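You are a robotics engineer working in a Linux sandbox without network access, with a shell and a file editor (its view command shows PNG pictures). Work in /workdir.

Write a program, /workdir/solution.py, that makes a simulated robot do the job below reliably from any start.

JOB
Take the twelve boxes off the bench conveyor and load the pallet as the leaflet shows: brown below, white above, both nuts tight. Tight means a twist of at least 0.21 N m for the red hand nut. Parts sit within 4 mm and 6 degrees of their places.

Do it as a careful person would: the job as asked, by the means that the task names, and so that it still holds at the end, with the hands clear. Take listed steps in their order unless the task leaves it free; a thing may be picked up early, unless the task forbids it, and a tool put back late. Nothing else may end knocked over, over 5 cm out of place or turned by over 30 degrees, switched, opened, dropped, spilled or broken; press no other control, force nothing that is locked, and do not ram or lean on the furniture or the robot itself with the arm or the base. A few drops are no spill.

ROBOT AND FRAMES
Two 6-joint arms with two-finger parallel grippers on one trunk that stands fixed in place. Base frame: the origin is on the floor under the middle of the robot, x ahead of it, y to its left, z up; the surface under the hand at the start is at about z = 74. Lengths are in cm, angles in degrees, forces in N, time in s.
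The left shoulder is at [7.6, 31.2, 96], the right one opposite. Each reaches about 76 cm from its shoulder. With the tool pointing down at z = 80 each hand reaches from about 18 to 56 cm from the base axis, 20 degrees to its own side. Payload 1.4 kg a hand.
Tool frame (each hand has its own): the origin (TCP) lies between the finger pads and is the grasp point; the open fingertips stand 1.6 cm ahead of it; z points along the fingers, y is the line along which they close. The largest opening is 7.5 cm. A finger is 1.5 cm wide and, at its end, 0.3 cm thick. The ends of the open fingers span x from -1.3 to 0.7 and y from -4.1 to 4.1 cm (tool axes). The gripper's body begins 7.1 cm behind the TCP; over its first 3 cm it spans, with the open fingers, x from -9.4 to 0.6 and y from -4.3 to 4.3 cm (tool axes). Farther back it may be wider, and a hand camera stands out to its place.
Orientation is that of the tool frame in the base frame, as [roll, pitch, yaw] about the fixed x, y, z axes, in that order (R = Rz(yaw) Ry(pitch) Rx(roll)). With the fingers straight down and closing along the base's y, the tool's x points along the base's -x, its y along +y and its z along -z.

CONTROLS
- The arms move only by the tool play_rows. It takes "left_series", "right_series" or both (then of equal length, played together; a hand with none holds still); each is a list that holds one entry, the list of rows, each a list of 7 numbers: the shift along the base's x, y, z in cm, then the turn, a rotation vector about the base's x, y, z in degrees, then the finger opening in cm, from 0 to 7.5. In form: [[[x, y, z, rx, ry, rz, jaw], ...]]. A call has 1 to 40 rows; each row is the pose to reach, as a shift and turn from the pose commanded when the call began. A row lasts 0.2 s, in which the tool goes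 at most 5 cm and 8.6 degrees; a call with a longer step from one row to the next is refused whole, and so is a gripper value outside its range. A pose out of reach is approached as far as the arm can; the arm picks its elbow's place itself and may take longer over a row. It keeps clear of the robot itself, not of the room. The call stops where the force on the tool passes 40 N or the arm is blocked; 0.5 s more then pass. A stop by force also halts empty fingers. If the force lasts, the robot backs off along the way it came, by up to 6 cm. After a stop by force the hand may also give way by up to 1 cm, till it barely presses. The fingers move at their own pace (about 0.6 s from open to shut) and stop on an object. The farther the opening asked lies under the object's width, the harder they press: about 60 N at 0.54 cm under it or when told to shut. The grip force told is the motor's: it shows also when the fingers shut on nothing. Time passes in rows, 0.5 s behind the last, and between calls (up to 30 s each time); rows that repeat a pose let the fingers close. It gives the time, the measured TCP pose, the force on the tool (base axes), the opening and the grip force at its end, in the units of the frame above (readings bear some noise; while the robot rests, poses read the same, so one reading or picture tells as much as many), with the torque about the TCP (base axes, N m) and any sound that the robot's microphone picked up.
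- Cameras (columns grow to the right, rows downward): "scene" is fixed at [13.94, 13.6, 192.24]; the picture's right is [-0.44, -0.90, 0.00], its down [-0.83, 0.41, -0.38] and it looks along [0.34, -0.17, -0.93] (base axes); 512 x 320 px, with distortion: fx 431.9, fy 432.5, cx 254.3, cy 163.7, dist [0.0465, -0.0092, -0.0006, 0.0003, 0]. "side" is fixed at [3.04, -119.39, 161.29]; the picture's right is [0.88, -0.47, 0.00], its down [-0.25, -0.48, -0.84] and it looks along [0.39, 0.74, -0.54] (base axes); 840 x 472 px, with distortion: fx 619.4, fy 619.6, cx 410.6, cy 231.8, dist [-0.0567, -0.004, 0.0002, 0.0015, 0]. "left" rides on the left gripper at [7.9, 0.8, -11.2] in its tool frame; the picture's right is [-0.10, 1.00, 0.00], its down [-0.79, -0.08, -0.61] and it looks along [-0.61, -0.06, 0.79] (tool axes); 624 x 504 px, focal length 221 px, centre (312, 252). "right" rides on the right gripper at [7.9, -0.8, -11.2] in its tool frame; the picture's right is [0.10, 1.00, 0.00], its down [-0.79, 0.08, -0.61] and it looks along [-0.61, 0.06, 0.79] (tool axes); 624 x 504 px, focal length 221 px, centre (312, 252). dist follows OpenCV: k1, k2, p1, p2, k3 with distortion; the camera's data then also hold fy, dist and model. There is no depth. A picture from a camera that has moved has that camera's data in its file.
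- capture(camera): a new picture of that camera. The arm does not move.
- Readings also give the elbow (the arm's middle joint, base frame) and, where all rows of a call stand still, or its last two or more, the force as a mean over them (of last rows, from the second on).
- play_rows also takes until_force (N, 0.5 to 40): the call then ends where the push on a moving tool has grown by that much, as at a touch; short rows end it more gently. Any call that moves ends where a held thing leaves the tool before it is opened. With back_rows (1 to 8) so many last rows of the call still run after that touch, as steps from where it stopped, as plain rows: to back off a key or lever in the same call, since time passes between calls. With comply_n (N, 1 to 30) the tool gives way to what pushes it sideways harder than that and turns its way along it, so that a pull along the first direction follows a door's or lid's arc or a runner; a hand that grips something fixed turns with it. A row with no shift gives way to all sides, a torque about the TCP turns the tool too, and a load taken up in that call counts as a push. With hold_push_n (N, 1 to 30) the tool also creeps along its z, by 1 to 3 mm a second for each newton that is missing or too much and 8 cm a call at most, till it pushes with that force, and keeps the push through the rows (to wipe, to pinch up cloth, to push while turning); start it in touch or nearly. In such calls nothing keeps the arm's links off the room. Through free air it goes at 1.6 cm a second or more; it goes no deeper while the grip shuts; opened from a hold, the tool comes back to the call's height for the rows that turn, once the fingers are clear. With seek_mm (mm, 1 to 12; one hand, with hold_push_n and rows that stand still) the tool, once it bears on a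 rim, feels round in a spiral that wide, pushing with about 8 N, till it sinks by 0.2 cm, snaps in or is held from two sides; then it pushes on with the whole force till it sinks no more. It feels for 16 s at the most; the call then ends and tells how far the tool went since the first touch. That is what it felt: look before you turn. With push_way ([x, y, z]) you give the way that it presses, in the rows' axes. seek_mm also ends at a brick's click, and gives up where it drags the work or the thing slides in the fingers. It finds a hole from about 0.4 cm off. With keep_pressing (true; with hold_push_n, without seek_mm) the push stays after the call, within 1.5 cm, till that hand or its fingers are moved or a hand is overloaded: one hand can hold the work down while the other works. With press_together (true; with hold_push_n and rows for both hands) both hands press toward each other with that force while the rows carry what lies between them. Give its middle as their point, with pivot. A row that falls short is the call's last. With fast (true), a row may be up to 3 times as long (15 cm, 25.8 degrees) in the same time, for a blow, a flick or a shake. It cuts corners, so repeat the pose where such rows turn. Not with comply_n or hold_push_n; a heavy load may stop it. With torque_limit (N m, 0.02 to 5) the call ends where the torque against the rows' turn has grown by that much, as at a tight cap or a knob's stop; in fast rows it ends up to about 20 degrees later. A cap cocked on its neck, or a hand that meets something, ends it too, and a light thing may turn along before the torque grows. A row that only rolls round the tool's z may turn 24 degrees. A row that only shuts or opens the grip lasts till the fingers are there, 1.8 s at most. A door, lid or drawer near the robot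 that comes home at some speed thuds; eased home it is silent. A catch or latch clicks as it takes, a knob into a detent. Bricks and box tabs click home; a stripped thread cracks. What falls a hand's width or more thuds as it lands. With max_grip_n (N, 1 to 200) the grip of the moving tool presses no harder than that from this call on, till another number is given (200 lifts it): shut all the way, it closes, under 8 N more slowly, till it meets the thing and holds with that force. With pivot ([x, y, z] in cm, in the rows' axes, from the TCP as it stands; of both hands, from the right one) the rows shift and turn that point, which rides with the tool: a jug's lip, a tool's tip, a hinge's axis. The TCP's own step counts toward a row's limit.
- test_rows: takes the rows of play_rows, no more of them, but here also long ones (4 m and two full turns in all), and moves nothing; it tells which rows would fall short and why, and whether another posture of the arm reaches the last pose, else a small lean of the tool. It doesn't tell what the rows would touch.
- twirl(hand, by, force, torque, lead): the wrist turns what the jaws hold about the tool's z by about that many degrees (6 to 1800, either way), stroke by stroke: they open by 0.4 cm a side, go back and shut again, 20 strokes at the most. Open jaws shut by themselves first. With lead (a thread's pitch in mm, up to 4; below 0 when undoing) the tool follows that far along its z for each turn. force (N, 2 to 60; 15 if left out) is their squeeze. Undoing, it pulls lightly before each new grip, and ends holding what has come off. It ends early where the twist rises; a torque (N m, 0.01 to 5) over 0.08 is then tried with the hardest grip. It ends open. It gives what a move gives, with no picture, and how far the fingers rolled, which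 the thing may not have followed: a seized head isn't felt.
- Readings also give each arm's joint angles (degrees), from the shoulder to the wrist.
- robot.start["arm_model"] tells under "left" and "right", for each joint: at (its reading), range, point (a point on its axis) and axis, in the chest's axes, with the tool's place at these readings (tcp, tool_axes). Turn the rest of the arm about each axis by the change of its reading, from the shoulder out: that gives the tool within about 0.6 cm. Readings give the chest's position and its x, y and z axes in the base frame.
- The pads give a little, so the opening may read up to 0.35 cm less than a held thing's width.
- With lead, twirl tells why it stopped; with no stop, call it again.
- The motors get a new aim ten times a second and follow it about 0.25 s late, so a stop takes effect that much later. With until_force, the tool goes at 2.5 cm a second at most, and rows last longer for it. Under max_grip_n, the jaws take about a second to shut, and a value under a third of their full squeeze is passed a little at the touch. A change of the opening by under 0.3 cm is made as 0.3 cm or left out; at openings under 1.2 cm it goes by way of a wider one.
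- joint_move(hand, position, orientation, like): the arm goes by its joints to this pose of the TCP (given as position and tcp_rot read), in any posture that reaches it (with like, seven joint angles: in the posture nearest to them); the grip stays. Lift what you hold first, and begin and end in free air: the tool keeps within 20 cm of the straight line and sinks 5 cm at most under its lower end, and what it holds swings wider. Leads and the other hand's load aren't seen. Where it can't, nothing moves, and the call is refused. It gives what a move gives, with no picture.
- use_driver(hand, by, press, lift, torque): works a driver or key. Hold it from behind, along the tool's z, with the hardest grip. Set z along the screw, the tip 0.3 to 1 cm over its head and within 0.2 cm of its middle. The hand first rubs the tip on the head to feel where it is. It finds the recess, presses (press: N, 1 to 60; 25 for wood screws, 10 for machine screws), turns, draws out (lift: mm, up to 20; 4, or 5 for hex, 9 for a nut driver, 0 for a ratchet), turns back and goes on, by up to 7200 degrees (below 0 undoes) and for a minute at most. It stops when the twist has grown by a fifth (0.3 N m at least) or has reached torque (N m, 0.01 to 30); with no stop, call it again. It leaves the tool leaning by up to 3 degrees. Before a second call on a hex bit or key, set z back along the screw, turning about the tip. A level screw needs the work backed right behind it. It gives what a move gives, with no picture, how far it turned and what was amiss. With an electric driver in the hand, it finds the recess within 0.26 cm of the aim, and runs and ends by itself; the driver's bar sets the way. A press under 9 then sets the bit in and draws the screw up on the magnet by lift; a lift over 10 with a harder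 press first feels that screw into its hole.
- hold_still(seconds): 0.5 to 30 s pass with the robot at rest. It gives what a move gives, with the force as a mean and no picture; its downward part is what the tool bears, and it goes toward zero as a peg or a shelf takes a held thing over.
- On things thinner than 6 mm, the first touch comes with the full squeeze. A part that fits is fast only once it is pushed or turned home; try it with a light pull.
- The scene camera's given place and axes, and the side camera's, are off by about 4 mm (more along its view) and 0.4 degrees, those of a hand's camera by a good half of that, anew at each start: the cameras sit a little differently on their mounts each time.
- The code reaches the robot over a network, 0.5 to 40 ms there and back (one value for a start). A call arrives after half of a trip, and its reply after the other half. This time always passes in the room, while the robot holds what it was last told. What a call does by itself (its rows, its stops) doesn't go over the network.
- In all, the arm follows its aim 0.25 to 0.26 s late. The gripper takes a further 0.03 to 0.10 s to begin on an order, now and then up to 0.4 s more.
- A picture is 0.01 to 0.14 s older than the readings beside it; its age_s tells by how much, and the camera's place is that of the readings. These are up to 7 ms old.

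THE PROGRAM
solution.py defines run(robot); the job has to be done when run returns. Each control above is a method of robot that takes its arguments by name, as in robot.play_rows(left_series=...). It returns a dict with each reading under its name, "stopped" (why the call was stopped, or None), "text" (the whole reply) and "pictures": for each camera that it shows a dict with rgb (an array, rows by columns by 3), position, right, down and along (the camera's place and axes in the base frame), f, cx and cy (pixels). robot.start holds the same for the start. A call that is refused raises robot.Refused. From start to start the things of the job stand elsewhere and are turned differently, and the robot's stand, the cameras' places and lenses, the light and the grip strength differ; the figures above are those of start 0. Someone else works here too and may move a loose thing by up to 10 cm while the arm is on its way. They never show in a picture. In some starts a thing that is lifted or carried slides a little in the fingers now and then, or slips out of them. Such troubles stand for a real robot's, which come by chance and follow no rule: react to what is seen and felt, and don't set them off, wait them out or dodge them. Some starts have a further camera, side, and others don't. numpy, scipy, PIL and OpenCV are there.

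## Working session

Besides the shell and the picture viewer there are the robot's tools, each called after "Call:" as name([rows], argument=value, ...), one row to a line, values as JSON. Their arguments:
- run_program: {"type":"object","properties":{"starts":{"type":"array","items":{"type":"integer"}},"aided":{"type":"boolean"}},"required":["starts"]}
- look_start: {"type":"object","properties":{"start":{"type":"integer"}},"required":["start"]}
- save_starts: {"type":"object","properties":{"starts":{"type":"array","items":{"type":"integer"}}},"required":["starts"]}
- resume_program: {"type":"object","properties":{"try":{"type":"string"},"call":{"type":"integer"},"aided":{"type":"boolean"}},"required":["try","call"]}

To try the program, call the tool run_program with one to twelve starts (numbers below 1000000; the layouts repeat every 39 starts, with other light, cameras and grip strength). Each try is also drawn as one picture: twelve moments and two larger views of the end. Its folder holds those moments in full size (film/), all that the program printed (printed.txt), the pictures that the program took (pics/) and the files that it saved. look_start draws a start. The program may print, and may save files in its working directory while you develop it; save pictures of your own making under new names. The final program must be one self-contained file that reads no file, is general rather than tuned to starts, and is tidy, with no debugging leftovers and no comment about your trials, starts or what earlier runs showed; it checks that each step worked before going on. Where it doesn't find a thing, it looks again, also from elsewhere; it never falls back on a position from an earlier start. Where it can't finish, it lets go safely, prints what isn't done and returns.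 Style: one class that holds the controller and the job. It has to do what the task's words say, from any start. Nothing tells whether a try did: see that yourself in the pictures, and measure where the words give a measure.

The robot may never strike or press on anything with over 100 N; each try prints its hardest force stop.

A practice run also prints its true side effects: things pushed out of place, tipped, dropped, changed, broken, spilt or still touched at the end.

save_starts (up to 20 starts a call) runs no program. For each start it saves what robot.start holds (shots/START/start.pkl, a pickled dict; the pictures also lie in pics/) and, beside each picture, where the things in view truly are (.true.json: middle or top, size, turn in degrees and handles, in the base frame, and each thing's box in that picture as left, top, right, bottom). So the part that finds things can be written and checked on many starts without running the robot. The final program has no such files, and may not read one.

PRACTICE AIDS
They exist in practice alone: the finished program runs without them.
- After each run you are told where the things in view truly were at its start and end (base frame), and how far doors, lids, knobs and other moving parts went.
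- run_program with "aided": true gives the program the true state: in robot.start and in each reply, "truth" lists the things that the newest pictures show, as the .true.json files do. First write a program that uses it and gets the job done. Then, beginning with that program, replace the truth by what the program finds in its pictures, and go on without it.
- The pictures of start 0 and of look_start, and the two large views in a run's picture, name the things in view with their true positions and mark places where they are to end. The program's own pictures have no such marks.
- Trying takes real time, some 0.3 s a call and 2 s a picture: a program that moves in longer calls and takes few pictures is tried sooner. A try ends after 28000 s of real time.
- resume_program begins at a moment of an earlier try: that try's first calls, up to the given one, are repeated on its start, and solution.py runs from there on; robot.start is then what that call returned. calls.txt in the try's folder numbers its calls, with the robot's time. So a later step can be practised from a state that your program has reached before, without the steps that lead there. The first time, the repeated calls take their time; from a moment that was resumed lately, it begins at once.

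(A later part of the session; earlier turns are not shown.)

Call:
run_program(starts=[75,114,54,57,60,64,66,69,45,59,52,55], aided=true)

```text
start 75: the program ran to its end; ended at 1205 s after 641 calls; force stops 0; side effects: none; picture: runs/035_start75/film.png
truly, at the start (base frame, cm): transit pallet middle [42.9, -23.5, 81.8], turned -81.0 degrees; brown coupon box middle [22.3, 12.9, 81.7], turned -90.0 degrees; white coupon box middle [28.7, 13.0, 81.7], turned -89.0 degrees; white coupon box middle [34.4, 13.4, 81.7], turned -91.0 degrees; brown coupon box middle [42.0, 13.7, 81.7], turned -91.0 degrees; white coupon box middle [47.9, 13.1, 81.7], turned -89.0 degrees; brown coupon box middle [54.4, 13.2, 81.7], turned -88.0 degrees; white coupon box middle [23.4, 1.2, 81.7], turned -90.0 degrees; brown coupon box middle [28.7, 1.2, 81.7], turned -89.0 degrees; brown coupon box middle [34.0, 1.3, 81.7], turned -90.0 degrees; white coupon box middle [41.1, 0.8, 81.7], turned -91.0 degrees; brown coupon box middle [46.8, 1.1, 81.7], turned -92.0 degrees; white coupon box middle [54.3, 0.9, 81.7], turned -90.0 degrees; layer plate middle [25.3, -52.8, 75.8], turned -91.0 degrees; corner post middle [24.0, -12.7, 80.2], turned -90.0 degrees; corner post middle [24.0, -17.9, 80.2], turned -90.0 degrees
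truly, at the end (base frame, cm): transit pallet middle [42.9, -23.5, 81.8], turned -81.0 degrees; brown coupon box middle [38.3, -30.4, 78.9], turned 99.0 degrees; white coupon box middle [36.3, -18.4, 84.7], turned -81.0 degrees; white coupon box middle [38.2, -30.3, 84.7], turned 99.0 degrees; brown coupon box middle [43.8, -29.6, 78.9], turned -82.0 degrees; white coupon box middle [47.5, -16.6, 84.7], turned -81.0 degrees; brown coupon box middle [36.6, -18.3, 78.9], turned -82.0 degrees; white coupon box middle [42.0, -17.5, 84.7], turned -81.0 degrees; brown coupon box middle [42.0, -17.5, 78.9], turned -81.0 degrees; brown coupon box middle [49.4, -28.7, 78.9], turned 99.0 degrees; white coupon box middle [49.3, -28.6, 84.7], turned 99.0 degrees; brown coupon box middle [47.5, -16.4, 78.9], turned 98.0 degrees; white coupon box middle [43.6, -29.6, 84.7], turned -81.0 degrees; layer plate middle [42.8, -23.5, 83.4], turned -81.0 degrees; corner post middle [51.4, -35.3, 81.9], turned 99.0 degrees; corner post middle [47.5, -9.7, 81.9], turned -81.0 degrees
687s Trouble: nut 2 is not where it was
749s Trouble: the right arm was stopped: out of reach
996s nut 1 holds a twist of 0.61 N m
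1197s nut 2 holds a twist of 0.59 N m
wall 2233 cpu 174 MB 201

start 114: the program ran to its end; ended at 1298 s after 669 calls; force stops 0; side effects: none; picture: runs/035_start114/film.png
truly, at the start (base frame, cm): transit pallet middle [42.9, -23.5, 81.8], turned -81.0 degrees; brown coupon box middle [22.3, 12.9, 81.7], turned -90.0 degrees; white coupon box middle [28.7, 13.0, 81.7], turned -89.0 degrees; white coupon box middle [34.4, 13.4, 81.7], turned -91.0 degrees; brown coupon box middle [42.0, 13.7, 81.7], turned -91.0 degrees; white coupon box middle [47.9, 13.1, 81.7], turned -89.0 degrees; brown coupon box middle [54.4, 13.2, 81.7], turned -88.0 degrees; white coupon box middle [23.4, 1.2, 81.7], turned -90.0 degrees; brown coupon box middle [28.7, 1.2, 81.7], turned -89.0 degrees; brown coupon box middle [34.0, 1.3, 81.7], turned -90.0 degrees; white coupon box middle [41.1, 0.8, 81.7], turned -91.0 degrees; brown coupon box middle [46.8, 1.1, 81.7], turned -92.0 degrees; white coupon box middle [54.3, 0.9, 81.7], turned -90.0 degrees; layer plate middle [25.3, -52.8, 75.8], turned -91.0 degrees; corner post middle [24.0, -12.7, 80.2], turned -90.0 degrees; corner post middle [24.0, -17.9, 80.2], turned -90.0 degrees
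truly, at the end (base frame, cm): transit pallet middle [42.9, -23.5, 81.8], turned -81.0 degrees; brown coupon box middle [36.4, -18.3, 78.9], turned -82.0 degrees; white coupon box middle [36.6, -18.2, 84.7], turned -81.0 degrees; white coupon box middle [38.1, -30.2, 84.7], turned 98.0 degrees; brown coupon box middle [42.1, -17.4, 78.9], turned -82.0 degrees; white coupon box middle [47.5, -16.4, 84.7], turned -82.0 degrees; brown coupon box middle [38.4, -30.5, 78.9], turned -81.0 degrees; white coupon box middle [42.1, -17.4, 84.7], turned -81.0 degrees; brown coupon box middle [43.9, -29.4, 78.9], turned 99.0 degrees; brown coupon box middle [47.6, -16.7, 78.9], turned -81.0 degrees; white coupon box middle [49.4, -28.6, 84.7], turned 98.0 degrees; brown coupon box middle [49.4, -28.9, 78.9], turned -81.0 degrees; white coupon box middle [43.9, -29.6, 84.7], turned -81.0 degrees; layer plate middle [42.9, -23.4, 83.4], turned -81.0 degrees; corner post middle [51.4, -35.3, 81.9], turned 99.0 degrees; corner post middle [47.5, -9.7, 81.9], turned -81.0 degrees
220s Trouble: brown box 5 is not where it was
789s Trouble: nut 2 is not where it was
1073s nut 1 holds a twist of 0.45 N m
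1290s nut 2 holds a twist of 0.50 N m
wall 2491 cpu 220 MB 200

start 54: the program ran to its end; ended at 1364 s after 761 calls; force stops 0; side effects: none; picture: runs/035_start54/film.png
truly, at the start (base frame, cm): transit pallet middle [53.5, -4.5, 81.8], turned -90.0 degrees; brown coupon box middle [32.3, 32.9, 81.7], turned -90.0 degrees; white coupon box middle [39.2, 33.7, 81.7], turned -92.0 degrees; white coupon box middle [45.1, 33.1, 81.7], turned -89.0 degrees; brown coupon box middle [51.5, 33.2, 81.7], turned -91.0 degrees; white coupon box middle [57.9, 33.1, 81.7], turned -89.0 degrees; brown coupon box middle [64.3, 32.8, 81.7], turned -91.0 degrees; white coupon box middle [32.3, 21.0, 81.7], turned -89.0 degrees; brown coupon box middle [38.7, 21.2, 81.7], turned -89.0 degrees; brown coupon box middle [44.5, 20.3, 81.7], turned -87.0 degrees; white coupon box middle [51.5, 21.1, 81.7], turned -100.0 degrees; brown coupon box middle [57.9, 21.2, 81.7], turned -90.0 degrees; white coupon box middle [64.3, 21.2, 81.7], turned -91.0 degrees; layer plate middle [36.6, -34.8, 75.8], turned -96.0 degrees; corner post middle [34.0, 7.3, 80.2], turned -90.0 degrees; corner post middle [34.0, 2.1, 80.2], turned -90.0 degrees
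truly, at the end (base frame, cm): transit pallet middle [52.9, -4.4, 81.8], turned -88.0 degrees; brown coupon box middle [58.3, 2.0, 78.9], turned -88.0 degrees; white coupon box middle [53.1, -10.3, 84.7], turned 92.0 degrees; white coupon box middle [47.1, 1.7, 84.7], turned 92.0 degrees; brown coupon box middle [53.1, -10.4, 78.9], turned 92.0 degrees; white coupon box middle [58.2, 1.9, 84.7], turned -88.0 degrees; brown coupon box middle [47.7, -10.7, 78.9], turned 92.0 degrees; white coupon box middle [58.6, -10.4, 84.7], turned -88.0 degrees; brown coupon box middle [58.9, -10.3, 78.9], turned -88.0 degrees; brown coupon box middle [52.7, 1.8, 78.9], turned -88.0 degrees; white coupon box middle [52.6, 1.8, 84.7], turned -88.0 degrees; brown coupon box middle [47.0, 1.6, 78.9], turned -88.0 degrees; white coupon box middle [47.7, -10.6, 84.7], turned -88.0 degrees; layer plate middle [52.9, -4.3, 83.4], turned -88.0 degrees; corner post middle [58.9, 8.8, 81.9], turned -88.0 degrees; corner post middle [45.8, 8.2, 81.9], turned -87.0 degrees
794s Trouble: nut 2 is not where it was
1122s nut 1 holds a twist of 0.60 N m
1333s nut 2 holds a twist of 0.49 N m
wall 2522 cpu 199 MB 358

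start 57: the program ran to its end; ended at 1574 s after 829 calls; force stops 0; side effects: none; picture: runs/035_start57/film.png
truly, at the start (base frame, cm): transit pallet middle [53.2, -18.8, 81.8], turned -90.0 degrees; brown coupon box middle [27.3, 17.7, 81.7], turned -87.0 degrees; white coupon box middle [33.6, 18.7, 81.7], turned -86.0 degrees; white coupon box middle [40.2, 18.8, 81.7], turned -90.0 degrees; brown coupon box middle [47.3, 17.8, 81.7], turned -90.0 degrees; white coupon box middle [52.6, 17.9, 81.7], turned -88.0 degrees; brown coupon box middle [59.3, 17.8, 81.7], turned -91.0 degrees; white coupon box middle [27.4, 5.3, 81.7], turned -89.0 degrees; brown coupon box middle [33.7, 6.2, 81.7], turned -89.0 degrees; brown coupon box middle [39.8, 5.3, 81.7], turned -95.0 degrees; white coupon box middle [46.8, 6.1, 81.7], turned -84.0 degrees; brown coupon box middle [52.9, 6.2, 81.7], turned -90.0 degrees; white coupon box middle [59.3, 6.2, 81.7], turned -91.0 degrees; layer plate middle [31.6, -49.6, 75.8], turned -94.0 degrees; corner post middle [29.0, -7.7, 80.2], turned -90.0 degrees; corner post middle [29.0, -12.9, 80.2], turned -90.0 degrees
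truly, at the end (base frame, cm): transit pallet middle [49.4, -19.6, 81.8], turned -95.0 degrees; brown coupon box middle [43.4, -25.2, 78.9], turned -95.0 degrees; white coupon box middle [55.4, -14.1, 84.7], turned -95.0 degrees; white coupon box middle [48.8, -25.9, 84.7], turned -95.0 degrees; brown coupon box middle [48.9, -25.7, 78.9], turned -95.0 degrees; white coupon box middle [44.2, -13.1, 84.7], turned -95.0 degrees; brown coupon box middle [44.3, -13.1, 78.9], turned -95.0 degrees; white coupon box middle [49.9, -13.6, 84.7], turned -95.0 degrees; brown coupon box middle [54.4, -26.3, 78.9], turned -95.0 degrees; brown coupon box middle [55.4, -13.9, 78.9], turned -95.0 degrees; white coupon box middle [54.3, -26.3, 84.7], turned -95.0 degrees; brown coupon box middle [49.8, -13.6, 78.9], turned -95.0 degrees; white coupon box middle [43.2, -25.4, 84.7], turned 85.0 degrees; layer plate middle [49.3, -19.6, 83.4], turned -95.0 degrees; corner post middle [41.7, -31.8, 81.9], turned 175.0 degrees; corner post middle [54.9, -33.0, 81.9], turned -95.0 degrees
342s Trouble: something is in the way of the left fingers
799s Trouble: white box 3 is not where it was
872s Trouble: post 1 is not where it was
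1338s nut 1 holds a twist of 0.48 N m
1566s nut 2 holds a twist of 0.46 N m
wall 2945 cpu 326 MB 391

start 60: the program ran to its end; ended at 1421 s after 647 calls; force stops 0; side effects: pal brown is still touched; picture: runs/035_start60/film.png
truly, at the start (base frame, cm): transit pallet middle [52.9, -17.8, 81.8], turned 90.0 degrees; brown coupon box middle [37.3, 17.9, 81.7], turned -90.0 degrees; white coupon box middle [44.4, 18.4, 81.7], turned -94.0 degrees; white coupon box middle [50.1, 18.1, 81.7], turned -89.0 degrees; brown coupon box middle [55.9, 18.4, 81.7], turned -86.0 degrees; white coupon box middle [62.3, 17.7, 81.7], turned -89.0 degrees; brown coupon box middle [69.9, 18.4, 81.7], turned -91.0 degrees; white coupon box middle [37.1, 5.6, 81.7], turned -88.0 degrees; brown coupon box middle [44.3, 6.1, 81.7], turned -89.0 degrees; brown coupon box middle [50.1, 6.2, 81.7], turned -91.0 degrees; white coupon box middle [56.5, 5.9, 81.7], turned -90.0 degrees; brown coupon box middle [62.9, 6.2, 81.7], turned -90.0 degrees; white coupon box middle [69.7, 6.3, 81.7], turned -88.0 degrees; layer plate middle [41.0, -59.3, 75.8], turned 92.0 degrees; corner post middle [39.0, -7.7, 80.2], turned -90.0 degrees; corner post middle [39.0, -12.9, 80.2], turned -90.0 degrees
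truly, at the end (base frame, cm): transit pallet middle [53.7, -19.4, 81.8], turned 90.0 degrees; brown coupon box middle [37.6, 18.9, 81.7], turned -90.0 degrees; white coupon box middle [44.4, 18.4, 81.7], turned -94.0 degrees; white coupon box middle [50.1, 18.1, 81.7], turned -89.0 degrees; brown coupon box middle [55.9, 18.4, 81.7], turned -86.0 degrees; white coupon box middle [62.3, 17.7, 81.7], turned -89.0 degrees; brown coupon box middle [69.9, 18.4, 81.7], turned -91.0 degrees; white coupon box middle [37.1, 5.6, 81.7], turned -88.0 degrees; brown coupon box middle [59.1, -13.1, 78.9], turned -90.0 degrees; brown coupon box middle [58.0, -25.0, 91.6], turned 90.0 degrees; white coupon box middle [56.7, 6.0, 81.7], turned -90.0 degrees; brown coupon box middle [62.9, 6.2, 81.7], turned -90.0 degrees; white coupon box middle [69.7, 6.3, 81.7], turned -88.0 degrees; layer plate middle [41.0, -59.3, 75.8], turned 92.0 degrees; corner post middle [39.0, -7.7, 80.2], turned -90.0 degrees; corner post middle [39.0, -12.9, 80.2], turned -90.0 degrees
90s Trouble: something is in the way of the right fingers
670s Trouble: something is in the way of the right fingers
697s Trouble: something is in the way of the right fingers
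876s Trouble: the right arm was stopped: stopped in row 5 (right hand): the arm was blocked; the commanded pose is now the measured one
937s Trouble: brown box 4 is not where it was
1021s Trouble: the right arm was stopped: stopped in row 11 (right hand): the arm was blocked; the commanded pose is now the measured one
1192s Trouble: pallet is not where it was
1401s Trouble: brown box 4 does not go in
1408s Trouble: there is no room to put brown box 4 down
1411s Trouble: there is no room to put brown box 4 down
1413s Trouble: there is no room to put brown box 4 down
1415s Trouble: there is no room to put brown box 4 down
1415s Not done: load the brown boxes; lay the plate on; load the white boxes; set the corner posts; lay the lid on; put the nuts on; tighten the first nut; tighten the second nut; put the pallet back; clear the hands
wall 2697 cpu 556 MB 175

start 64: the program ran to its end; ended at 1391 s after 761 calls; force stops 0; side effects: none; picture: runs/035_start64/film.png
truly, at the start (base frame, cm): transit pallet middle [52.3, -10.4, 81.8], turned -91.0 degrees; brown coupon box middle [27.3, 27.9, 81.7], turned -90.0 degrees; white coupon box middle [33.7, 28.0, 81.7], turned -89.0 degrees; white coupon box middle [40.1, 28.1, 81.7], turned -89.0 degrees; brown coupon box middle [46.4, 28.1, 81.7], turned -89.0 degrees; white coupon box middle [52.9, 28.1, 81.7], turned -89.0 degrees; brown coupon box middle [58.7, 28.7, 81.7], turned -93.0 degrees; white coupon box middle [27.9, 15.7, 81.7], turned -91.0 degrees; brown coupon box middle [34.4, 15.3, 81.7], turned -87.0 degrees; brown coupon box middle [40.1, 16.2, 81.7], turned -91.0 degrees; white coupon box middle [46.6, 16.3, 81.7], turned -97.0 degrees; brown coupon box middle [52.9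, 16.2, 81.7], turned -90.0 degrees; white coupon box middle [60.1, 15.5, 81.7], turned -93.0 degrees; layer plate middle [30.9, -42.5, 75.8], turned -91.0 degrees; corner post middle [29.0, 2.3, 80.2], turned -90.0 degrees; corner post middle [29.0, -2.9, 80.2], turned -90.0 degrees
truly, at the end (base frame, cm): transit pallet middle [49.3, -11.0, 81.8], turned -93.0 degrees; brown coupon box middle [44.0, -4.5, 78.9], turned -93.0 degrees; white coupon box middle [49.6, -4.8, 84.7], turned -92.0 degrees; white coupon box middle [43.7, -4.7, 84.7], turned -92.0 degrees; brown coupon box middle [55.1, -5.1, 78.9], turned -93.0 degrees; white coupon box middle [48.9, -17.1, 84.7], turned 88.0 degrees; brown coupon box middle [43.5, -16.9, 78.9], turned -93.0 degrees; white coupon box middle [54.6, -17.4, 84.7], turned -92.0 degrees; brown coupon box middle [54.7, -17.4, 78.9], turned -93.0 degrees; brown coupon box middle [49.2, -17.2, 78.9], turned -93.0 degrees; white coupon box middle [55.2, -5.2, 84.7], turned -92.0 degrees; brown coupon box middle [49.7, -4.8, 78.9], turned -93.0 degrees; white coupon box middle [43.5, -17.0, 84.7], turned -93.0 degrees; layer plate middle [49.2, -11.0, 83.4], turned -92.0 degrees; corner post middle [56.5, 1.6, 81.8], turned -3.0 degrees; corner post middle [43.3, 2.2, 81.9], turned -92.0 degrees
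128s Trouble: something is in the way of the right fingers
481s Trouble: something is in the way of the left fingers
1130s nut 1 holds a twist of 0.52 N m
1383s nut 2 holds a twist of 0.63 N m
wall 2525 cpu 236 MB 200

start 66: the program ran to its end; ended at 1197 s after 685 calls; force stops 0; side effects: none; picture: runs/035_start66/film.png
truly, at the start (base frame, cm): transit pallet middle [44.5, -9.5, 81.8], turned -74.0 degrees; brown coupon box middle [22.1, 28.7, 81.7], turned -90.0 degrees; white coupon box middle [28.7, 28.1, 81.7], turned -91.0 degrees; white coupon box middle [35.3, 28.1, 81.7], turned -101.0 degrees; brown coupon box middle [41.5, 28.2, 81.7], turned -91.0 degrees; white coupon box middle [46.8, 28.7, 81.7], turned -90.0 degrees; brown coupon box middle [53.7, 29.2, 81.9], turned -94.0 degrees; white coupon box middle [22.7, 16.0, 81.7], turned -85.0 degrees; brown coupon box middle [28.7, 16.2, 81.7], turned -89.0 degrees; brown coupon box middle [35.6, 16.1, 81.7], turned -93.0 degrees; white coupon box middle [41.9, 15.6, 81.7], turned -96.0 degrees; brown coupon box middle [48.2, 15.9, 81.7], turned -97.0 degrees; white coupon box middle [55.1, 16.6, 81.7], turned -86.0 degrees; layer plate middle [26.8, -46.3, 75.8], turned -88.0 degrees; corner post middle [24.0, 2.3, 80.2], turned -90.0 degrees; corner post middle [24.0, -2.9, 80.2], turned -90.0 degrees
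truly, at the end (base frame, cm): transit pallet middle [44.5, -9.5, 81.8], turned -74.0 degrees; brown coupon box middle [40.8, -17.0, 78.9], turned -74.0 degrees; white coupon box middle [40.7, -16.9, 84.7], turned -74.0 degrees; white coupon box middle [42.8, -3.8, 84.7], turned 106.0 degrees; brown coupon box middle [37.3, -5.1, 78.9], turned 106.0 degrees; white coupon box middle [48.3, -2.1, 84.7], turned -74.0 degrees; brown coupon box middle [46.4, -15.5, 78.9], turned 106.0 degrees; white coupon box middle [37.5, -5.1, 84.7], turned -74.0 degrees; brown coupon box middle [43.0, -3.6, 78.9], turned -74.0 degrees; brown coupon box middle [51.7, -14.0, 78.9], turned -74.0 degrees; white coupon box middle [51.8, -14.0, 84.7], turned -74.0 degrees; brown coupon box middle [48.2, -1.9, 78.9], turned -74.0 degrees; white coupon box middle [46.2, -15.5, 84.7], turned -74.0 degrees; layer plate middle [44.6, -9.6, 83.4], turned -74.0 degrees; corner post middle [47.3, 4.7, 81.9], turned -74.0 degrees; corner post middle [34.6, 1.1, 81.8], turned -73.0 degrees
57s Trouble: the right camera does not see what it should
87s Trouble: something is in the way of the right fingers
116s Trouble: something is in the way of the right fingers
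976s nut 2 holds a twist of 0.55 N m
1188s nut 1 holds a twist of 0.46 N m
wall 2248 cpu 163 MB 171

start 69: the program ran to its end; ended at 1958 s after 958 calls; force stops 0; side effects: none; picture: runs/035_start69/film.png
truly, at the start (base frame, cm): transit pallet middle [54.1, -24.1, 81.8], turned -86.0 degrees; brown coupon box middle [32.3, 12.9, 81.7], turned -90.0 degrees; white coupon box middle [38.2, 13.4, 81.7], turned -93.0 degrees; white coupon box middle [45.7, 12.9, 81.7], turned -84.0 degrees; brown coupon box middle [51.9, 13.1, 81.7], turned -94.0 degrees; white coupon box middle [57.9, 13.1, 81.7], turned -89.0 degrees; brown coupon box middle [64.3, 12.8, 81.7], turned -91.0 degrees; white coupon box middle [32.5, 1.2, 81.7], turned -92.0 degrees; brown coupon box middle [39.8, 1.3, 81.7], turned -90.0 degrees; brown coupon box middle [45.1, 1.2, 81.7], turned -91.0 degrees; white coupon box middle [50.9, 1.0, 81.7], turned -94.0 degrees; brown coupon box middle [57.2, 0.2, 81.7], turned -90.0 degrees; white coupon box middle [64.8, 1.1, 81.7], turned -80.0 degrees; layer plate middle [37.4, -58.6, 75.8], turned -82.0 degrees; corner post middle [34.0, -12.7, 80.2], turned -90.0 degrees; corner post middle [34.0, -17.9, 80.2], turned -90.0 degrees
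truly, at the end (base frame, cm): transit pallet middle [53.6, -24.5, 81.8], turned -92.0 degrees; brown coupon box middle [53.9, -18.5, 78.9], turned -92.0 degrees; white coupon box middle [53.8, -18.6, 84.7], turned -92.0 degrees; white coupon box middle [53.5, -30.8, 84.7], turned -91.0 degrees; brown coupon box middle [48.2, -18.2, 78.9], turned -92.0 degrees; white coupon box middle [48.2, -18.3, 84.7], turned 89.0 degrees; brown coupon box middle [48.0, -30.6, 78.9], turned -92.0 degrees; white coupon box middle [59.0, -31.0, 84.7], turned -92.0 degrees; brown coupon box middle [59.5, -18.6, 78.9], turned -92.0 degrees; white coupon box middle [59.4, -18.7, 84.7], turned -92.0 degrees; brown coupon box middle [53.4, -30.7, 78.9], turned -92.0 degrees; white coupon box middle [47.8, -30.7, 84.7], turned -91.0 degrees; layer plate middle [53.5, -24.6, 83.4], turned -92.0 degrees; corner post middle [60.6, -11.9, 81.9], turned -92.0 degrees; corner post middle [59.8, -37.6, 81.9], turned -2.0 degrees; corner post middle [47.4, -11.4, 81.8], turned -92.0 degrees
256s Trouble: something is in the way of the left fingers
281s Trouble: something is in the way of the left fingers
300s Trouble: the left camera does not see what it should
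326s Trouble: something is in the way of the left fingers
351s Trouble: something is in the way of the left fingers
370s Trouble: the left camera does not see what it should
390s Trouble: the left camera does not see what it should
489s Trouble: the left camera does not see what it should
540s Trouble: the left camera does not see what it should
700s Trouble: something is in the way of the left fingers
769s Trouble: something is in the way of the left fingers
797s Trouble: something is in the way of the left fingers
1000s Trouble: something is in the way of the left fingers
1039s Trouble: something is in the way of the left fingers
1713s nut 1 holds a twist of 0.43 N m
1928s nut 2 holds a twist of 0.55 N m
wall 3662 cpu 504 MB 336

start 45: the program ran to its end; ended at 1290 s after 702 calls; force stops 0; side effects: none; picture: runs/035_start45/film.png
truly, at the start (base frame, cm): transit pallet middle [46.3, -6.1, 81.8], turned -90.0 degrees; brown coupon box middle [22.3, 32.9, 81.7], turned -90.0 degrees; white coupon box middle [27.8, 33.7, 81.7], turned -89.0 degrees; white coupon box middle [35.7, 33.0, 81.7], turned -95.0 degrees; brown coupon box middle [41.5, 33.2, 81.7], turned -91.0 degrees; white coupon box middle [48.1, 34.4, 81.9], turned 99.0 degrees; brown coupon box middle [54.3, 32.8, 81.7], turned -91.0 degrees; white coupon box middle [22.5, 20.8, 81.7], turned -96.0 degrees; brown coupon box middle [28.9, 21.7, 81.7], turned -88.0 degrees; brown coupon box middle [34.3, 21.3, 81.7], turned -90.0 degrees; white coupon box middle [40.6, 21.0, 81.7], turned -92.0 degrees; brown coupon box middle [48.1, 20.3, 81.7], turned -92.0 degrees; white coupon box middle [54.3, 21.2, 81.7], turned -91.0 degrees; layer plate middle [27.4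, -40.2, 75.8], turned -91.0 degrees; corner post middle [24.0, 7.3, 80.2], turned -90.0 degrees; corner post middle [24.0, 2.1, 80.2], turned -90.0 degrees
truly, at the end (base frame, cm): transit pallet middle [46.4, -6.1, 81.8], turned -91.0 degrees; brown coupon box middle [41.0, 0.1, 78.9], turned 89.0 degrees; white coupon box middle [46.4, 0.0, 84.7], turned 90.0 degrees; white coupon box middle [51.9, -12.1, 84.7], turned -90.0 degrees; brown coupon box middle [46.5, 0.2, 78.9], turned 89.0 degrees; white coupon box middle [46.5, -12.1, 84.7], turned 90.0 degrees; brown coupon box middle [40.8, -12.3, 78.9], turned -91.0 degrees; white coupon box middle [40.6, 0.0, 84.7], turned -90.0 degrees; brown coupon box middle [46.3, -12.1, 78.9], turned -91.0 degrees; brown coupon box middle [52.0, -12.3, 78.9], turned -91.0 degrees; white coupon box middle [52.0, 0.2, 84.7], turned -89.0 degrees; brown coupon box middle [51.9, 0.0, 78.9], turned 89.0 degrees; white coupon box middle [41.0, -12.3, 84.7], turned -90.0 degrees; layer plate middle [46.4, -6.1, 83.4], turned -89.0 degrees; corner post middle [53.0, 6.7, 81.8], turned 0.0 degrees; corner post middle [39.9, 6.9, 81.9], turned -90.0 degrees
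1029s nut 1 holds a twist of 0.51 N m
1282s nut 2 holds a twist of 0.57 N m
wall 2543 cpu 213 MB 195

start 59: the program ran to its end; ended at 1262 s after 681 calls; force stops 0; side effects: none; picture: runs/035_start59/film.png
truly, at the start (base frame, cm): transit pallet middle [44.7, -8.3, 81.8], turned -93.0 degrees; brown coupon box middle [22.3, 27.9, 81.7], turned -90.0 degrees; white coupon box middle [28.7, 28.0, 81.7], turned -89.0 degrees; white coupon box middle [35.0, 28.1, 81.7], turned -78.0 degrees; brown coupon box middle [41.5, 28.2, 81.7], turned -91.0 degrees; white coupon box middle [47.9, 28.1, 81.7], turned -89.0 degrees; brown coupon box middle [55.3, 28.5, 81.7], turned -94.0 degrees; white coupon box middle [22.3, 16.0, 81.7], turned -89.0 degrees; brown coupon box middle [29.0, 15.5, 81.7], turned -95.0 degrees; brown coupon box middle [35.1, 16.2, 81.7], turned -91.0 degrees; white coupon box middle [41.9, 15.5, 81.7], turned -93.0 degrees; brown coupon box middle [47.9, 16.2, 81.7], turned -90.0 degrees; white coupon box middle [53.4, 16.5, 81.7], turned -91.0 degrees; layer plate middle [25.5, -41.3, 75.8], turned 92.0 degrees; corner post middle [24.0, 2.3, 80.2], turned -90.0 degrees; corner post middle [24.0, -2.9, 80.2], turned -90.0 degrees
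truly, at the end (base frame, cm): transit pallet middle [44.7, -8.3, 81.8], turned -93.0 degrees; brown coupon box middle [38.7, -14.0, 78.9], turned -93.0 degrees; white coupon box middle [45.1, -1.9, 84.7], turned -93.0 degrees; white coupon box middle [49.9, -14.4, 84.7], turned -93.0 degrees; brown coupon box middle [50.6, -2.5, 78.9], turned -93.0 degrees; white coupon box middle [39.4, -1.7, 84.7], turned -93.0 degrees; brown coupon box middle [39.4, -1.8, 78.9], turned 87.0 degrees; white coupon box middle [38.9, -14.0, 84.7], turned -92.0 degrees; brown coupon box middle [45.1, -2.1, 78.9], turned -93.0 degrees; brown coupon box middle [50.1, -14.6, 78.9], turned -93.0 degrees; white coupon box middle [50.8, -2.2, 84.7], turned -93.0 degrees; brown coupon box middle [44.4, -14.4, 78.9], turned -93.0 degrees; white coupon box middle [44.4, -14.2, 84.7], turned -93.0 degrees; layer plate middle [44.8, -8.1, 83.4], turned 87.0 degrees; corner post middle [51.9, 4.2, 81.9], turned -93.0 degrees; corner post middle [38.7, 4.9, 81.9], turned -93.0 degrees
231s Trouble: plate is not where it was
584s Trouble: post 4 is not where it was
1025s nut 1 holds a twist of 0.44 N m
1254s nut 2 holds a twist of 0.51 N m
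wall 2487 cpu 210 MB 185

start 52: the program ran to its end; ended at 1413 s after 826 calls; force stops 0; side effects: none; picture: runs/035_start52/film.png
truly, at the start (base frame, cm): transit pallet middle [59.6, -13.7, 81.8], turned -99.0 degrees; brown coupon box middle [37.3, 22.9, 81.7], turned -90.0 degrees; white coupon box middle [43.7, 23.0, 81.7], turned -89.0 degrees; white coupon box middle [50.1, 23.1, 81.7], turned -89.0 degrees; brown coupon box middle [56.5, 23.2, 81.7], turned -91.0 degrees; white coupon box middle [62.9, 23.1, 81.7], turned -89.0 degrees; brown coupon box middle [69.3, 22.8, 81.7], turned -91.0 degrees; white coupon box middle [36.9, 10.7, 81.7], turned -89.0 degrees; brown coupon box middle [44.6, 10.3, 81.7], turned -91.0 degrees; brown coupon box middle [50.1, 11.2, 81.7], turned -91.0 degrees; white coupon box middle [56.7, 10.7, 81.7], turned -87.0 degrees; brown coupon box middle [62.7, 10.8, 81.7], turned -94.0 degrees; white coupon box middle [68.1, 10.5, 81.7], turned -90.0 degrees; layer plate middle [41.5, -49.1, 75.8], turned -77.0 degrees; corner post middle [39.0, -2.7, 80.2], turned -90.0 degrees; corner post middle [39.0, -7.9, 80.2], turned -90.0 degrees
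truly, at the end (base frame, cm): transit pallet middle [59.3, -13.3, 81.8], turned -96.0 degrees; brown coupon box middle [59.8, -7.3, 78.9], turned -96.0 degrees; white coupon box middle [58.8, -19.3, 84.7], turned -96.0 degrees; white coupon box middle [54.6, -6.7, 84.7], turned -95.0 degrees; brown coupon box middle [58.7, -19.5, 78.9], turned -97.0 degrees; white coupon box middle [65.5, -7.9, 84.7], turned 84.0 degrees; brown coupon box middle [53.1, -18.9, 78.9], turned 83.0 degrees; white coupon box middle [64.3, -20.1, 84.7], turned -96.0 degrees; brown coupon box middle [65.6, -7.9, 78.9], turned -96.0 degrees; brown coupon box middle [64.2, -20.2, 78.9], turned -97.0 degrees; white coupon box middle [60.0, -7.1, 84.7], turned -96.0 degrees; brown coupon box middle [54.4, -6.6, 78.9], turned -96.0 degrees; white coupon box middle [53.3, -18.9, 84.7], turned -96.0 degrees; layer plate middle [59.4, -13.3, 83.4], turned -96.0 degrees; corner post middle [54.2, 0.2, 81.9], turned -96.0 degrees; corner post middle [67.3, -1.2, 81.8], turned -96.0 degrees
1134s nut 1 holds a twist of 0.50 N m
1384s nut 2 holds a twist of 0.43 N m
wall 2827 cpu 219 MB 364

start 55: the program ran to its end; ended at 1327 s after 757 calls; force stops 0; side effects: none; picture: runs/035_start55/film.png
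truly, at the start (base frame, cm): transit pallet middle [56.4, -20.2, 81.8], turned -84.0 degrees; brown coupon box middle [32.3, 18.0, 81.7], turned -88.0 degrees; white coupon box middle [38.2, 19.9, 81.9], turned 91.0 degrees; white coupon box middle [44.9, 18.4, 81.7], turned -94.0 degrees; brown coupon box middle [51.5, 18.2, 81.7], turned -91.0 degrees; white coupon box middle [57.1, 18.0, 81.7], turned -92.0 degrees; brown coupon box middle [64.3, 17.8, 81.7], turned -91.0 degrees; white coupon box middle [32.3, 6.0, 81.7], turned -89.0 degrees; brown coupon box middle [39.3, 5.4, 81.7], turned -90.0 degrees; brown coupon box middle [45.0, 6.0, 81.7], turned -92.0 degrees; white coupon box middle [52.5, 5.4, 81.7], turned -92.0 degrees; brown coupon box middle [57.9, 5.2, 81.7], turned -90.0 degrees; white coupon box middle [64.3, 6.2, 81.7], turned -91.0 degrees; layer plate middle [36.7, -48.3, 75.8], turned -88.0 degrees; corner post middle [34.0, -7.7, 80.2], turned -90.0 degrees; corner post middle [34.0, -12.9, 80.2], turned -90.0 degrees
truly, at the end (base frame, cm): transit pallet middle [56.3, -19.7, 81.8], turned -87.0 degrees; brown coupon box middle [55.9, -13.7, 78.9], turned -87.0 degrees; white coupon box middle [56.1, -13.7, 84.7], turned 93.0 degrees; white coupon box middle [56.9, -26.0, 84.7], turned -87.0 degrees; brown coupon box middle [56.7, -25.7, 78.9], turned -87.0 degrees; white coupon box middle [61.5, -13.3, 84.7], turned 93.0 degrees; brown coupon box middle [51.2, -26.3, 78.9], turned -87.0 degrees; white coupon box middle [62.5, -25.7, 84.7], turned -86.0 degrees; brown coupon box middle [61.5, -13.4, 78.9], turned -87.0 degrees; brown coupon box middle [62.3, -25.7, 78.9], turned -87.0 degrees; white coupon box middle [50.5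, -13.9, 84.7], turned -86.0 degrees; brown coupon box middle [50.3, -13.8, 78.9], turned -87.0 degrees; white coupon box middle [51.1, -26.3, 84.7], turned -87.0 degrees; layer plate middle [56.4, -19.8, 83.4], turned -87.0 degrees; corner post middle [62.3, -6.5, 81.9], turned -177.0 degrees; corner post middle [49.1, -7.2, 81.8], turned -87.0 degrees
1086s nut 1 holds a twist of 0.54 N m
1297s nut 2 holds a twist of 0.50 N m
wall 2689 cpu 233 MB 355
```

```bash
cd /workdir/runs; grep -v -E "RSS|  haul |wiggled" 035_start60/log.txt | cut -c1-200 | head -120
```

```text
46 #16   REALIGN 0 0.04 0 True
46 #16   REALIGN 0.3 0.04 0 False
46 #16   REALIGN 0.6 0.59 56.580498 True
52 #19 DONE survey the bench
52 #19 HAUL right [-2.5  0.   0.   0.   0.   0. ] cost 2.35 [-12.94   6.84   4.35] [-0.   -0.14 -0.99] [-0.   -0.99  0.14] 4.8
56 #21   REALIGN 0 0.08 0 True
56 #21   REALIGN 0.3 0.09 0 False
56 #21   REALIGN 0.6 0.63 49.75681 True
56 #21   look {'pallet': [1551.0, 0.71]} bad []
59 #22   at grip [ 0.01 -0.03 -0.06 -0.05 -0.02  0.1 ]
61 #23   closed 2.38 36.9
77 #41   STOCK {}
77 #41   hauled [-2.2  -0.49  0.    0.   -0.   -3.54]
77 #41 DONE bring the pallet within reach
77 #41 MOVE right brown box 5 [43.39  6.91] -> pallet [ 6.17 -5.61] cost 14.16 grip [1.42 0.   5.27] [-0.28 -0.   -0.96] pitch 0.0 open 4.9
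85 #43   REALIGN 0 0.19 0 True
85 #43   REALIGN 0.3 0.52 110.23948 True
85 #43   look {'brown box 5': [138.0, 0.66]} bad ['white box 1', 'white box 5']
88 #44   at grip [-0.09  0.1   1.98  1.16 -0.95 -0.15]
90 #45 PRINT Trouble: something is in the way of the right fingers
99 #50   STOCK {}
99 #50 MOVE right brown box 5 [43.39  6.95] -> pallet [ 6.17 -5.61] cost 17.77 grip [1.42 0.   5.27] [-0.28 -0.   -0.96] pitch 0.0 open 4.9
108 #52   look {'brown box 5': [157.0, 0.68]} bad ['white box 1', 'brown box 6']
110 #53   at grip [-0.23 -0.02 -0.1  -0.24  0.08  0.1 ]
111 #54   closed 3.6 29.4
112 #56   lifted 3.6 in hand [ 0.  0. -0.  0. -0.  0.] trim [-0.09  0.29 -1.88  0.63  0.    0.01]
112 #56   place 7.55 [  0.     0.     0.13  -0.     6.28 179.89] 5.8
120 #58   look {'brown box 5': [88.0, 0.45], 'pallet': [1916.0, 0.62]} bad []
120 #58   hover [-0.05 -0.27  2.27  0.73 -0.93 -1.02] slid [ 0.05  0.02 -0.04  1.3  -0.3   0.46]
126 #59   settled [-0.15 -0.16  1.04 -0.08  0.14 -0.11]
127 #60   down [ 0.12 -0.05  0.27  0.09 -0.14 -0.14]
132 #63   look {'brown box 5': [108.0, 0.38], 'pallet': [1904.0, 0.64]} bad []
132 #63   hover [ 0.02  0.05  1.49  0.12 -0.01 -0.09] slid [ 0.02  0.01 -0.01 -0.01  0.18  0.07]
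137 #64   settled [ 0.05 -0.04  1.23  0.1  -0.2   0.17]
138 #65   down [ 0.1   0.06  0.21  0.25 -0.51 -0.11]
141 #69   look {'brown box 5': [139.0, 0.39]} bad ['white box 1']
141 #69   REFIT brown box 5 0.67 [ 0.39 -0.04  0.08 -0.08 -4.11 -0.53]
141 #69   sits False [  1.     0.04   0.23   0.53 -11.41   0.58]
141 #69 MOVE right brown box 5 [ 57.02 -11.34] -> pallet [ 6.17 -5.61] cost 11.58 grip [-4.01 -0.    5.11] [ 0.64  0.   -0.77] pitch 0.0 open 5.8
151 #71   REALIGN 0 0.1 0 True
151 #71   REALIGN 0.3 0.51 100.57052 True
151 #71   look {'brown box 5': [133.0, 0.65]} bad ['white box 1']
154 #72   at grip [-0.12  0.08 -0.29 -0.2   0.32  0.2 ]
157 #75   closed 3.57 29.3
158 #77   lifted 3.57 in hand [0.16 0.09 0.11 0.63 1.83 0.86] trim [-0.01 -0.73 -0.03  1.28  1.6  -0.55]
158 #77   place 2.13 [0. 0. 0. 0. 0. 0.] 5.77
166 #79   look {'brown box 5': [162.0, 0.43], 'pallet': [987.0, 0.56]} bad []
166 #79   hover [-0.39 -0.11  2.24  0.29  0.41 -0.03] slid [-0.05  0.03  0.1  -0.08  0.26  0.09]
172 #80   settled [-0.36  0.05  1.2   0.31  0.52  0.29]
173 #81   down [ 0.03  0.22  0.52  0.84 -0.44  0.18]
178 #84   look {'brown box 5': [151.0, 0.32], 'pallet': [1073.0, 0.55]} bad ['brown box 5', 'white box 1', 'white box 2']
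178 #84   hover [-0.23  0.27  1.15  0.38  0.04  0.46] slid [-0.03  0.02  0.01  0.01 -0.    0.  ]
184 #85   settled [-0.15  0.01  1.14 -0.01  0.18  0.11]
185 #86   down [ 0.17  0.18  0.49  0.53 -0.63  0.1 ]
190 #89   look {'brown box 5': [151.0, 0.33], 'pallet': [1069.0, 0.56]} bad ['brown box 5']
190 #89   REGRIP brown box 5 0.38 [-1.93  0.15  2.12  2.29 -1.1   1.65]
190 #89   hover [-0.07 -0.2  -2.07 -0.87  3.56  0.02] slid [-1.96  0.17  2.12  2.3  -1.1   1.66]
199 #94   settled [ 0.34 -0.41  1.34 -0.03 -0.76 -0.28]
200 #95   down [ 0.55 -0.07  0.71  0.45 -1.55  0.09]
207 #100   look {'brown box 5': [157.0, 0.58]} bad ['white box 1']
207 #100   sits False [-0.47  0.25  0.06  2.78  5.48  2.1 ]
207 #100 MOVE right brown box 5 [ 55.42 -11.35] -> pallet [ 6.17 -5.61] cost 10.33 grip [-4.01 -0.    4.31] [ 0.64  0.   -0.77] pitch 0.0 open 5.8
210 #102   look {'brown box 5': [144.0, 0.62]} bad []
212 #103   at grip [ 0.09 -0.    0.16  0.18 -0.54  0.07]
214 #104   closed 3.6 28.0
215 #106   lifted 3.57 in hand [0.06 0.09 0.01 0.48 0.24 0.49] trim [-0.   -0.45 -0.46  0.41  0.59  0.04]
215 #106   place 1.49 [0. 0. 0. 0. 0. 0.] 5.77
223 #108   look {'brown box 5': [167.0, 0.28], 'pallet': [1083.0, 0.52]} bad ['brown box 5']
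223 #108   hover [-0.17 -0.31  1.82 -0.56  0.6   0.05] slid [-0.05  0.03  0.02 -0.02 -0.02 -0.03]
229 #109   settled [-0.02 -0.18  1.15 -0.25 -0.08 -0.13]
230 #110   down [ 0.06  0.13  0.36  0.57 -0.31 -0.03]
235 #113   look {'brown box 5': [199.0, 0.25], 'pallet': [1087.0, 0.56]} bad ['brown box 5']
235 #113   hover [-0.27  0.02  0.93 -0.05  0.63 -0.22] slid [-0.12  0.02  0.03 -0.06  0.03  0.09]
242 #114   settled [-0.24 -0.02  0.99 -0.05  0.11  0.14]
243 #115   down [ 0.1  -0.03  0.3   0.26 -0.55  0.04]
246 #119   look {'brown box 5': [167.0, 0.49]} bad ['white box 1']
246 #119   sits False [-0.39  0.12 -0.06  1.64  3.82 -0.4 ]
246 #119 MOVE right brown box 5 [ 55.46 -11.53] -> pallet [ 6.17 -5.61] cost 9.37 grip [-4.01  0.    4.31] [ 0.64  0.   -0.77] pitch 0.0 open 5.8
249 #121   look {'brown box 5': [144.0, 0.52]} bad ['white box 2']
251 #122   at grip [ 0.18 -0.1   0.26 -0.1  -0.47 -0.27]
254 #125   closed 3.6 29.4
255 #127   lifted 3.6 in hand [ 0.22  0.07 -0.06  0.47  0.37  0.44] trim [ 0.03 -0.47 -0.17  0.08  0.08 -0.05]
255 #127   place 1.56 [0. 0. 0. 0. 0. 0.] 5.8
262 #129   look {'brown box 5': [180.0, 0.28], 'pallet': [1118.0, 0.53]} bad ['brown box 5']
262 #129   hover [-0.11 -0.38  1.62 -1.02  0.3  -0.18] slid [-0.05  0.03  0.01  0.   -0.   -0.02]
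269 #130   settled [-0.01 -0.13  1.36 -0.29 -0.31 -0.  ]
270 #131   down [ 0.04  0.21  0.23  1.03 -0.09 -0.02]
275 #134   look {'brown box 5': [164.0, 0.28], 'pallet': [1120.0, 0.54]} bad ['brown box 5']
275 #134   hover [-0.18 -0.13  0.88  0.21  0.35 -0.01] slid [-0.12  0.05  0.02 -0.02  0.01 -0.02]
281 #135   settled [-0.17  0.04  1.    0.23  0.34  0.12]
282 #136   down [ 0.02  0.02  0.19  0.14 -0.17  0.07]
285 #140   look {'brown box 5': [200.0, 0.52]} bad ['white box 1']
285 #140   sits False [-0.75  0.19  0.13  2.46  7.17 -0.17]
285 #140 MOVE right brown box 5 [ 55.08 -11.48] -> pallet [ 6.17 -5.61] cost 10.33 grip [-4.01 -0.    4.31] [ 0.64 -0.   -0.77] pitch 0.0 open 5.8
288 #142   look {'brown box 5': [144.0, 0.65]} bad ['white box 1']
290 #143   at grip [ 0.08  0.    0.22 -0.13 -0.08  0.02]
291 #144   closed 3.57 29.7
293 #146   lifted 3.57 in hand [0.02 0.02 0.2  0.71 0.88 0.15] trim [ 0.03 -0.61  0.06  0.05  0.73 -0.06]
293 #146   place 1.78 [0. 0. 0. 0. 0. 0.] 5.77
300 #148   look {'brown box 5': [172.0, 0.31], 'pallet': [1077.0, 0.53]} bad ['brown box 5']
300 #148   REGRIP brown box 5 0.4 [-1.65  0.31  1.66  1.13 -1.94  1.04]
300 #148   hover [ 0.17 -0.62 -0.63 -2.41  2.09 -0.35] slid [-1.7   0.34  1.68  1.11 -1.94  1.01]
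309 #152   settled [ 0.19 -0.04  1.03 -0.14 -0.64 -0.19]
310 #153   down [ 0.17  0.02  0.54 -0.03 -0.65  0.33]
314 #156   look {'brown box 5': [170.0, 0.37], 'pallet': [957.0, 0.36]} bad ['white box 1', 'white box 2']
314 #156   REFIT pallet 0.53 [-0.19 -0.01  0.    0.    0.   -0.22]
314 #156   hover [0.18 0.26 1.09 0.62 0.58 0.71] slid [-0.19  0.    0.31  0.41  0.25  0.26]
324 #158   settled [ 0.1   0.08  1.31 -0.03 -0.56 -0.03]
326 #159   down [ 0.15  0.25  0.65  0.89 -0.57  0.09]
330 #162   look {'brown box 5': [170.0, 0.39], 'pallet': [929.0, 0.37]} bad ['white box 2', 'white box 1']
330 #162   REFIT pallet 0.45 [-0.33 -0.12  0.    0.    0.   -1.42]
330 #162   hover [0.02 0.38 0.78 0.31 1.02 1.33] slid [-0.18  0.01  0.18  0.11 -0.25  0.23]
343 #167   settled [ 0.04 -0.14  1.51  0.16 -0.63  0.54]
344 #168   down [ 0.28 -0.2   0.7   0.75 -0.47 -0.56]
350 #173   look {'brown box 5': [164.0, 0.59]} bad ['white box 1']
350 #173   sits False [-0.5   0.32  0.03  3.05  5.85 -0.62]
350 #173 MOVE right brown box 5 [ 54.48 -12.1 ] -> pallet [ 6.17 -5.61] cost 9.92 grip [-4.01  0.    4.31] [ 0.64  0.   -0.77] pitch 0.0 open 5.8
353 #175   look {'brown box 5': [144.0, 0.62]} bad ['white box 1']
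355 #176   at grip [ 0.13 -0.04  0.08  0.11 -0.39  0.09]
357 #178   closed 3.6 29.1
```

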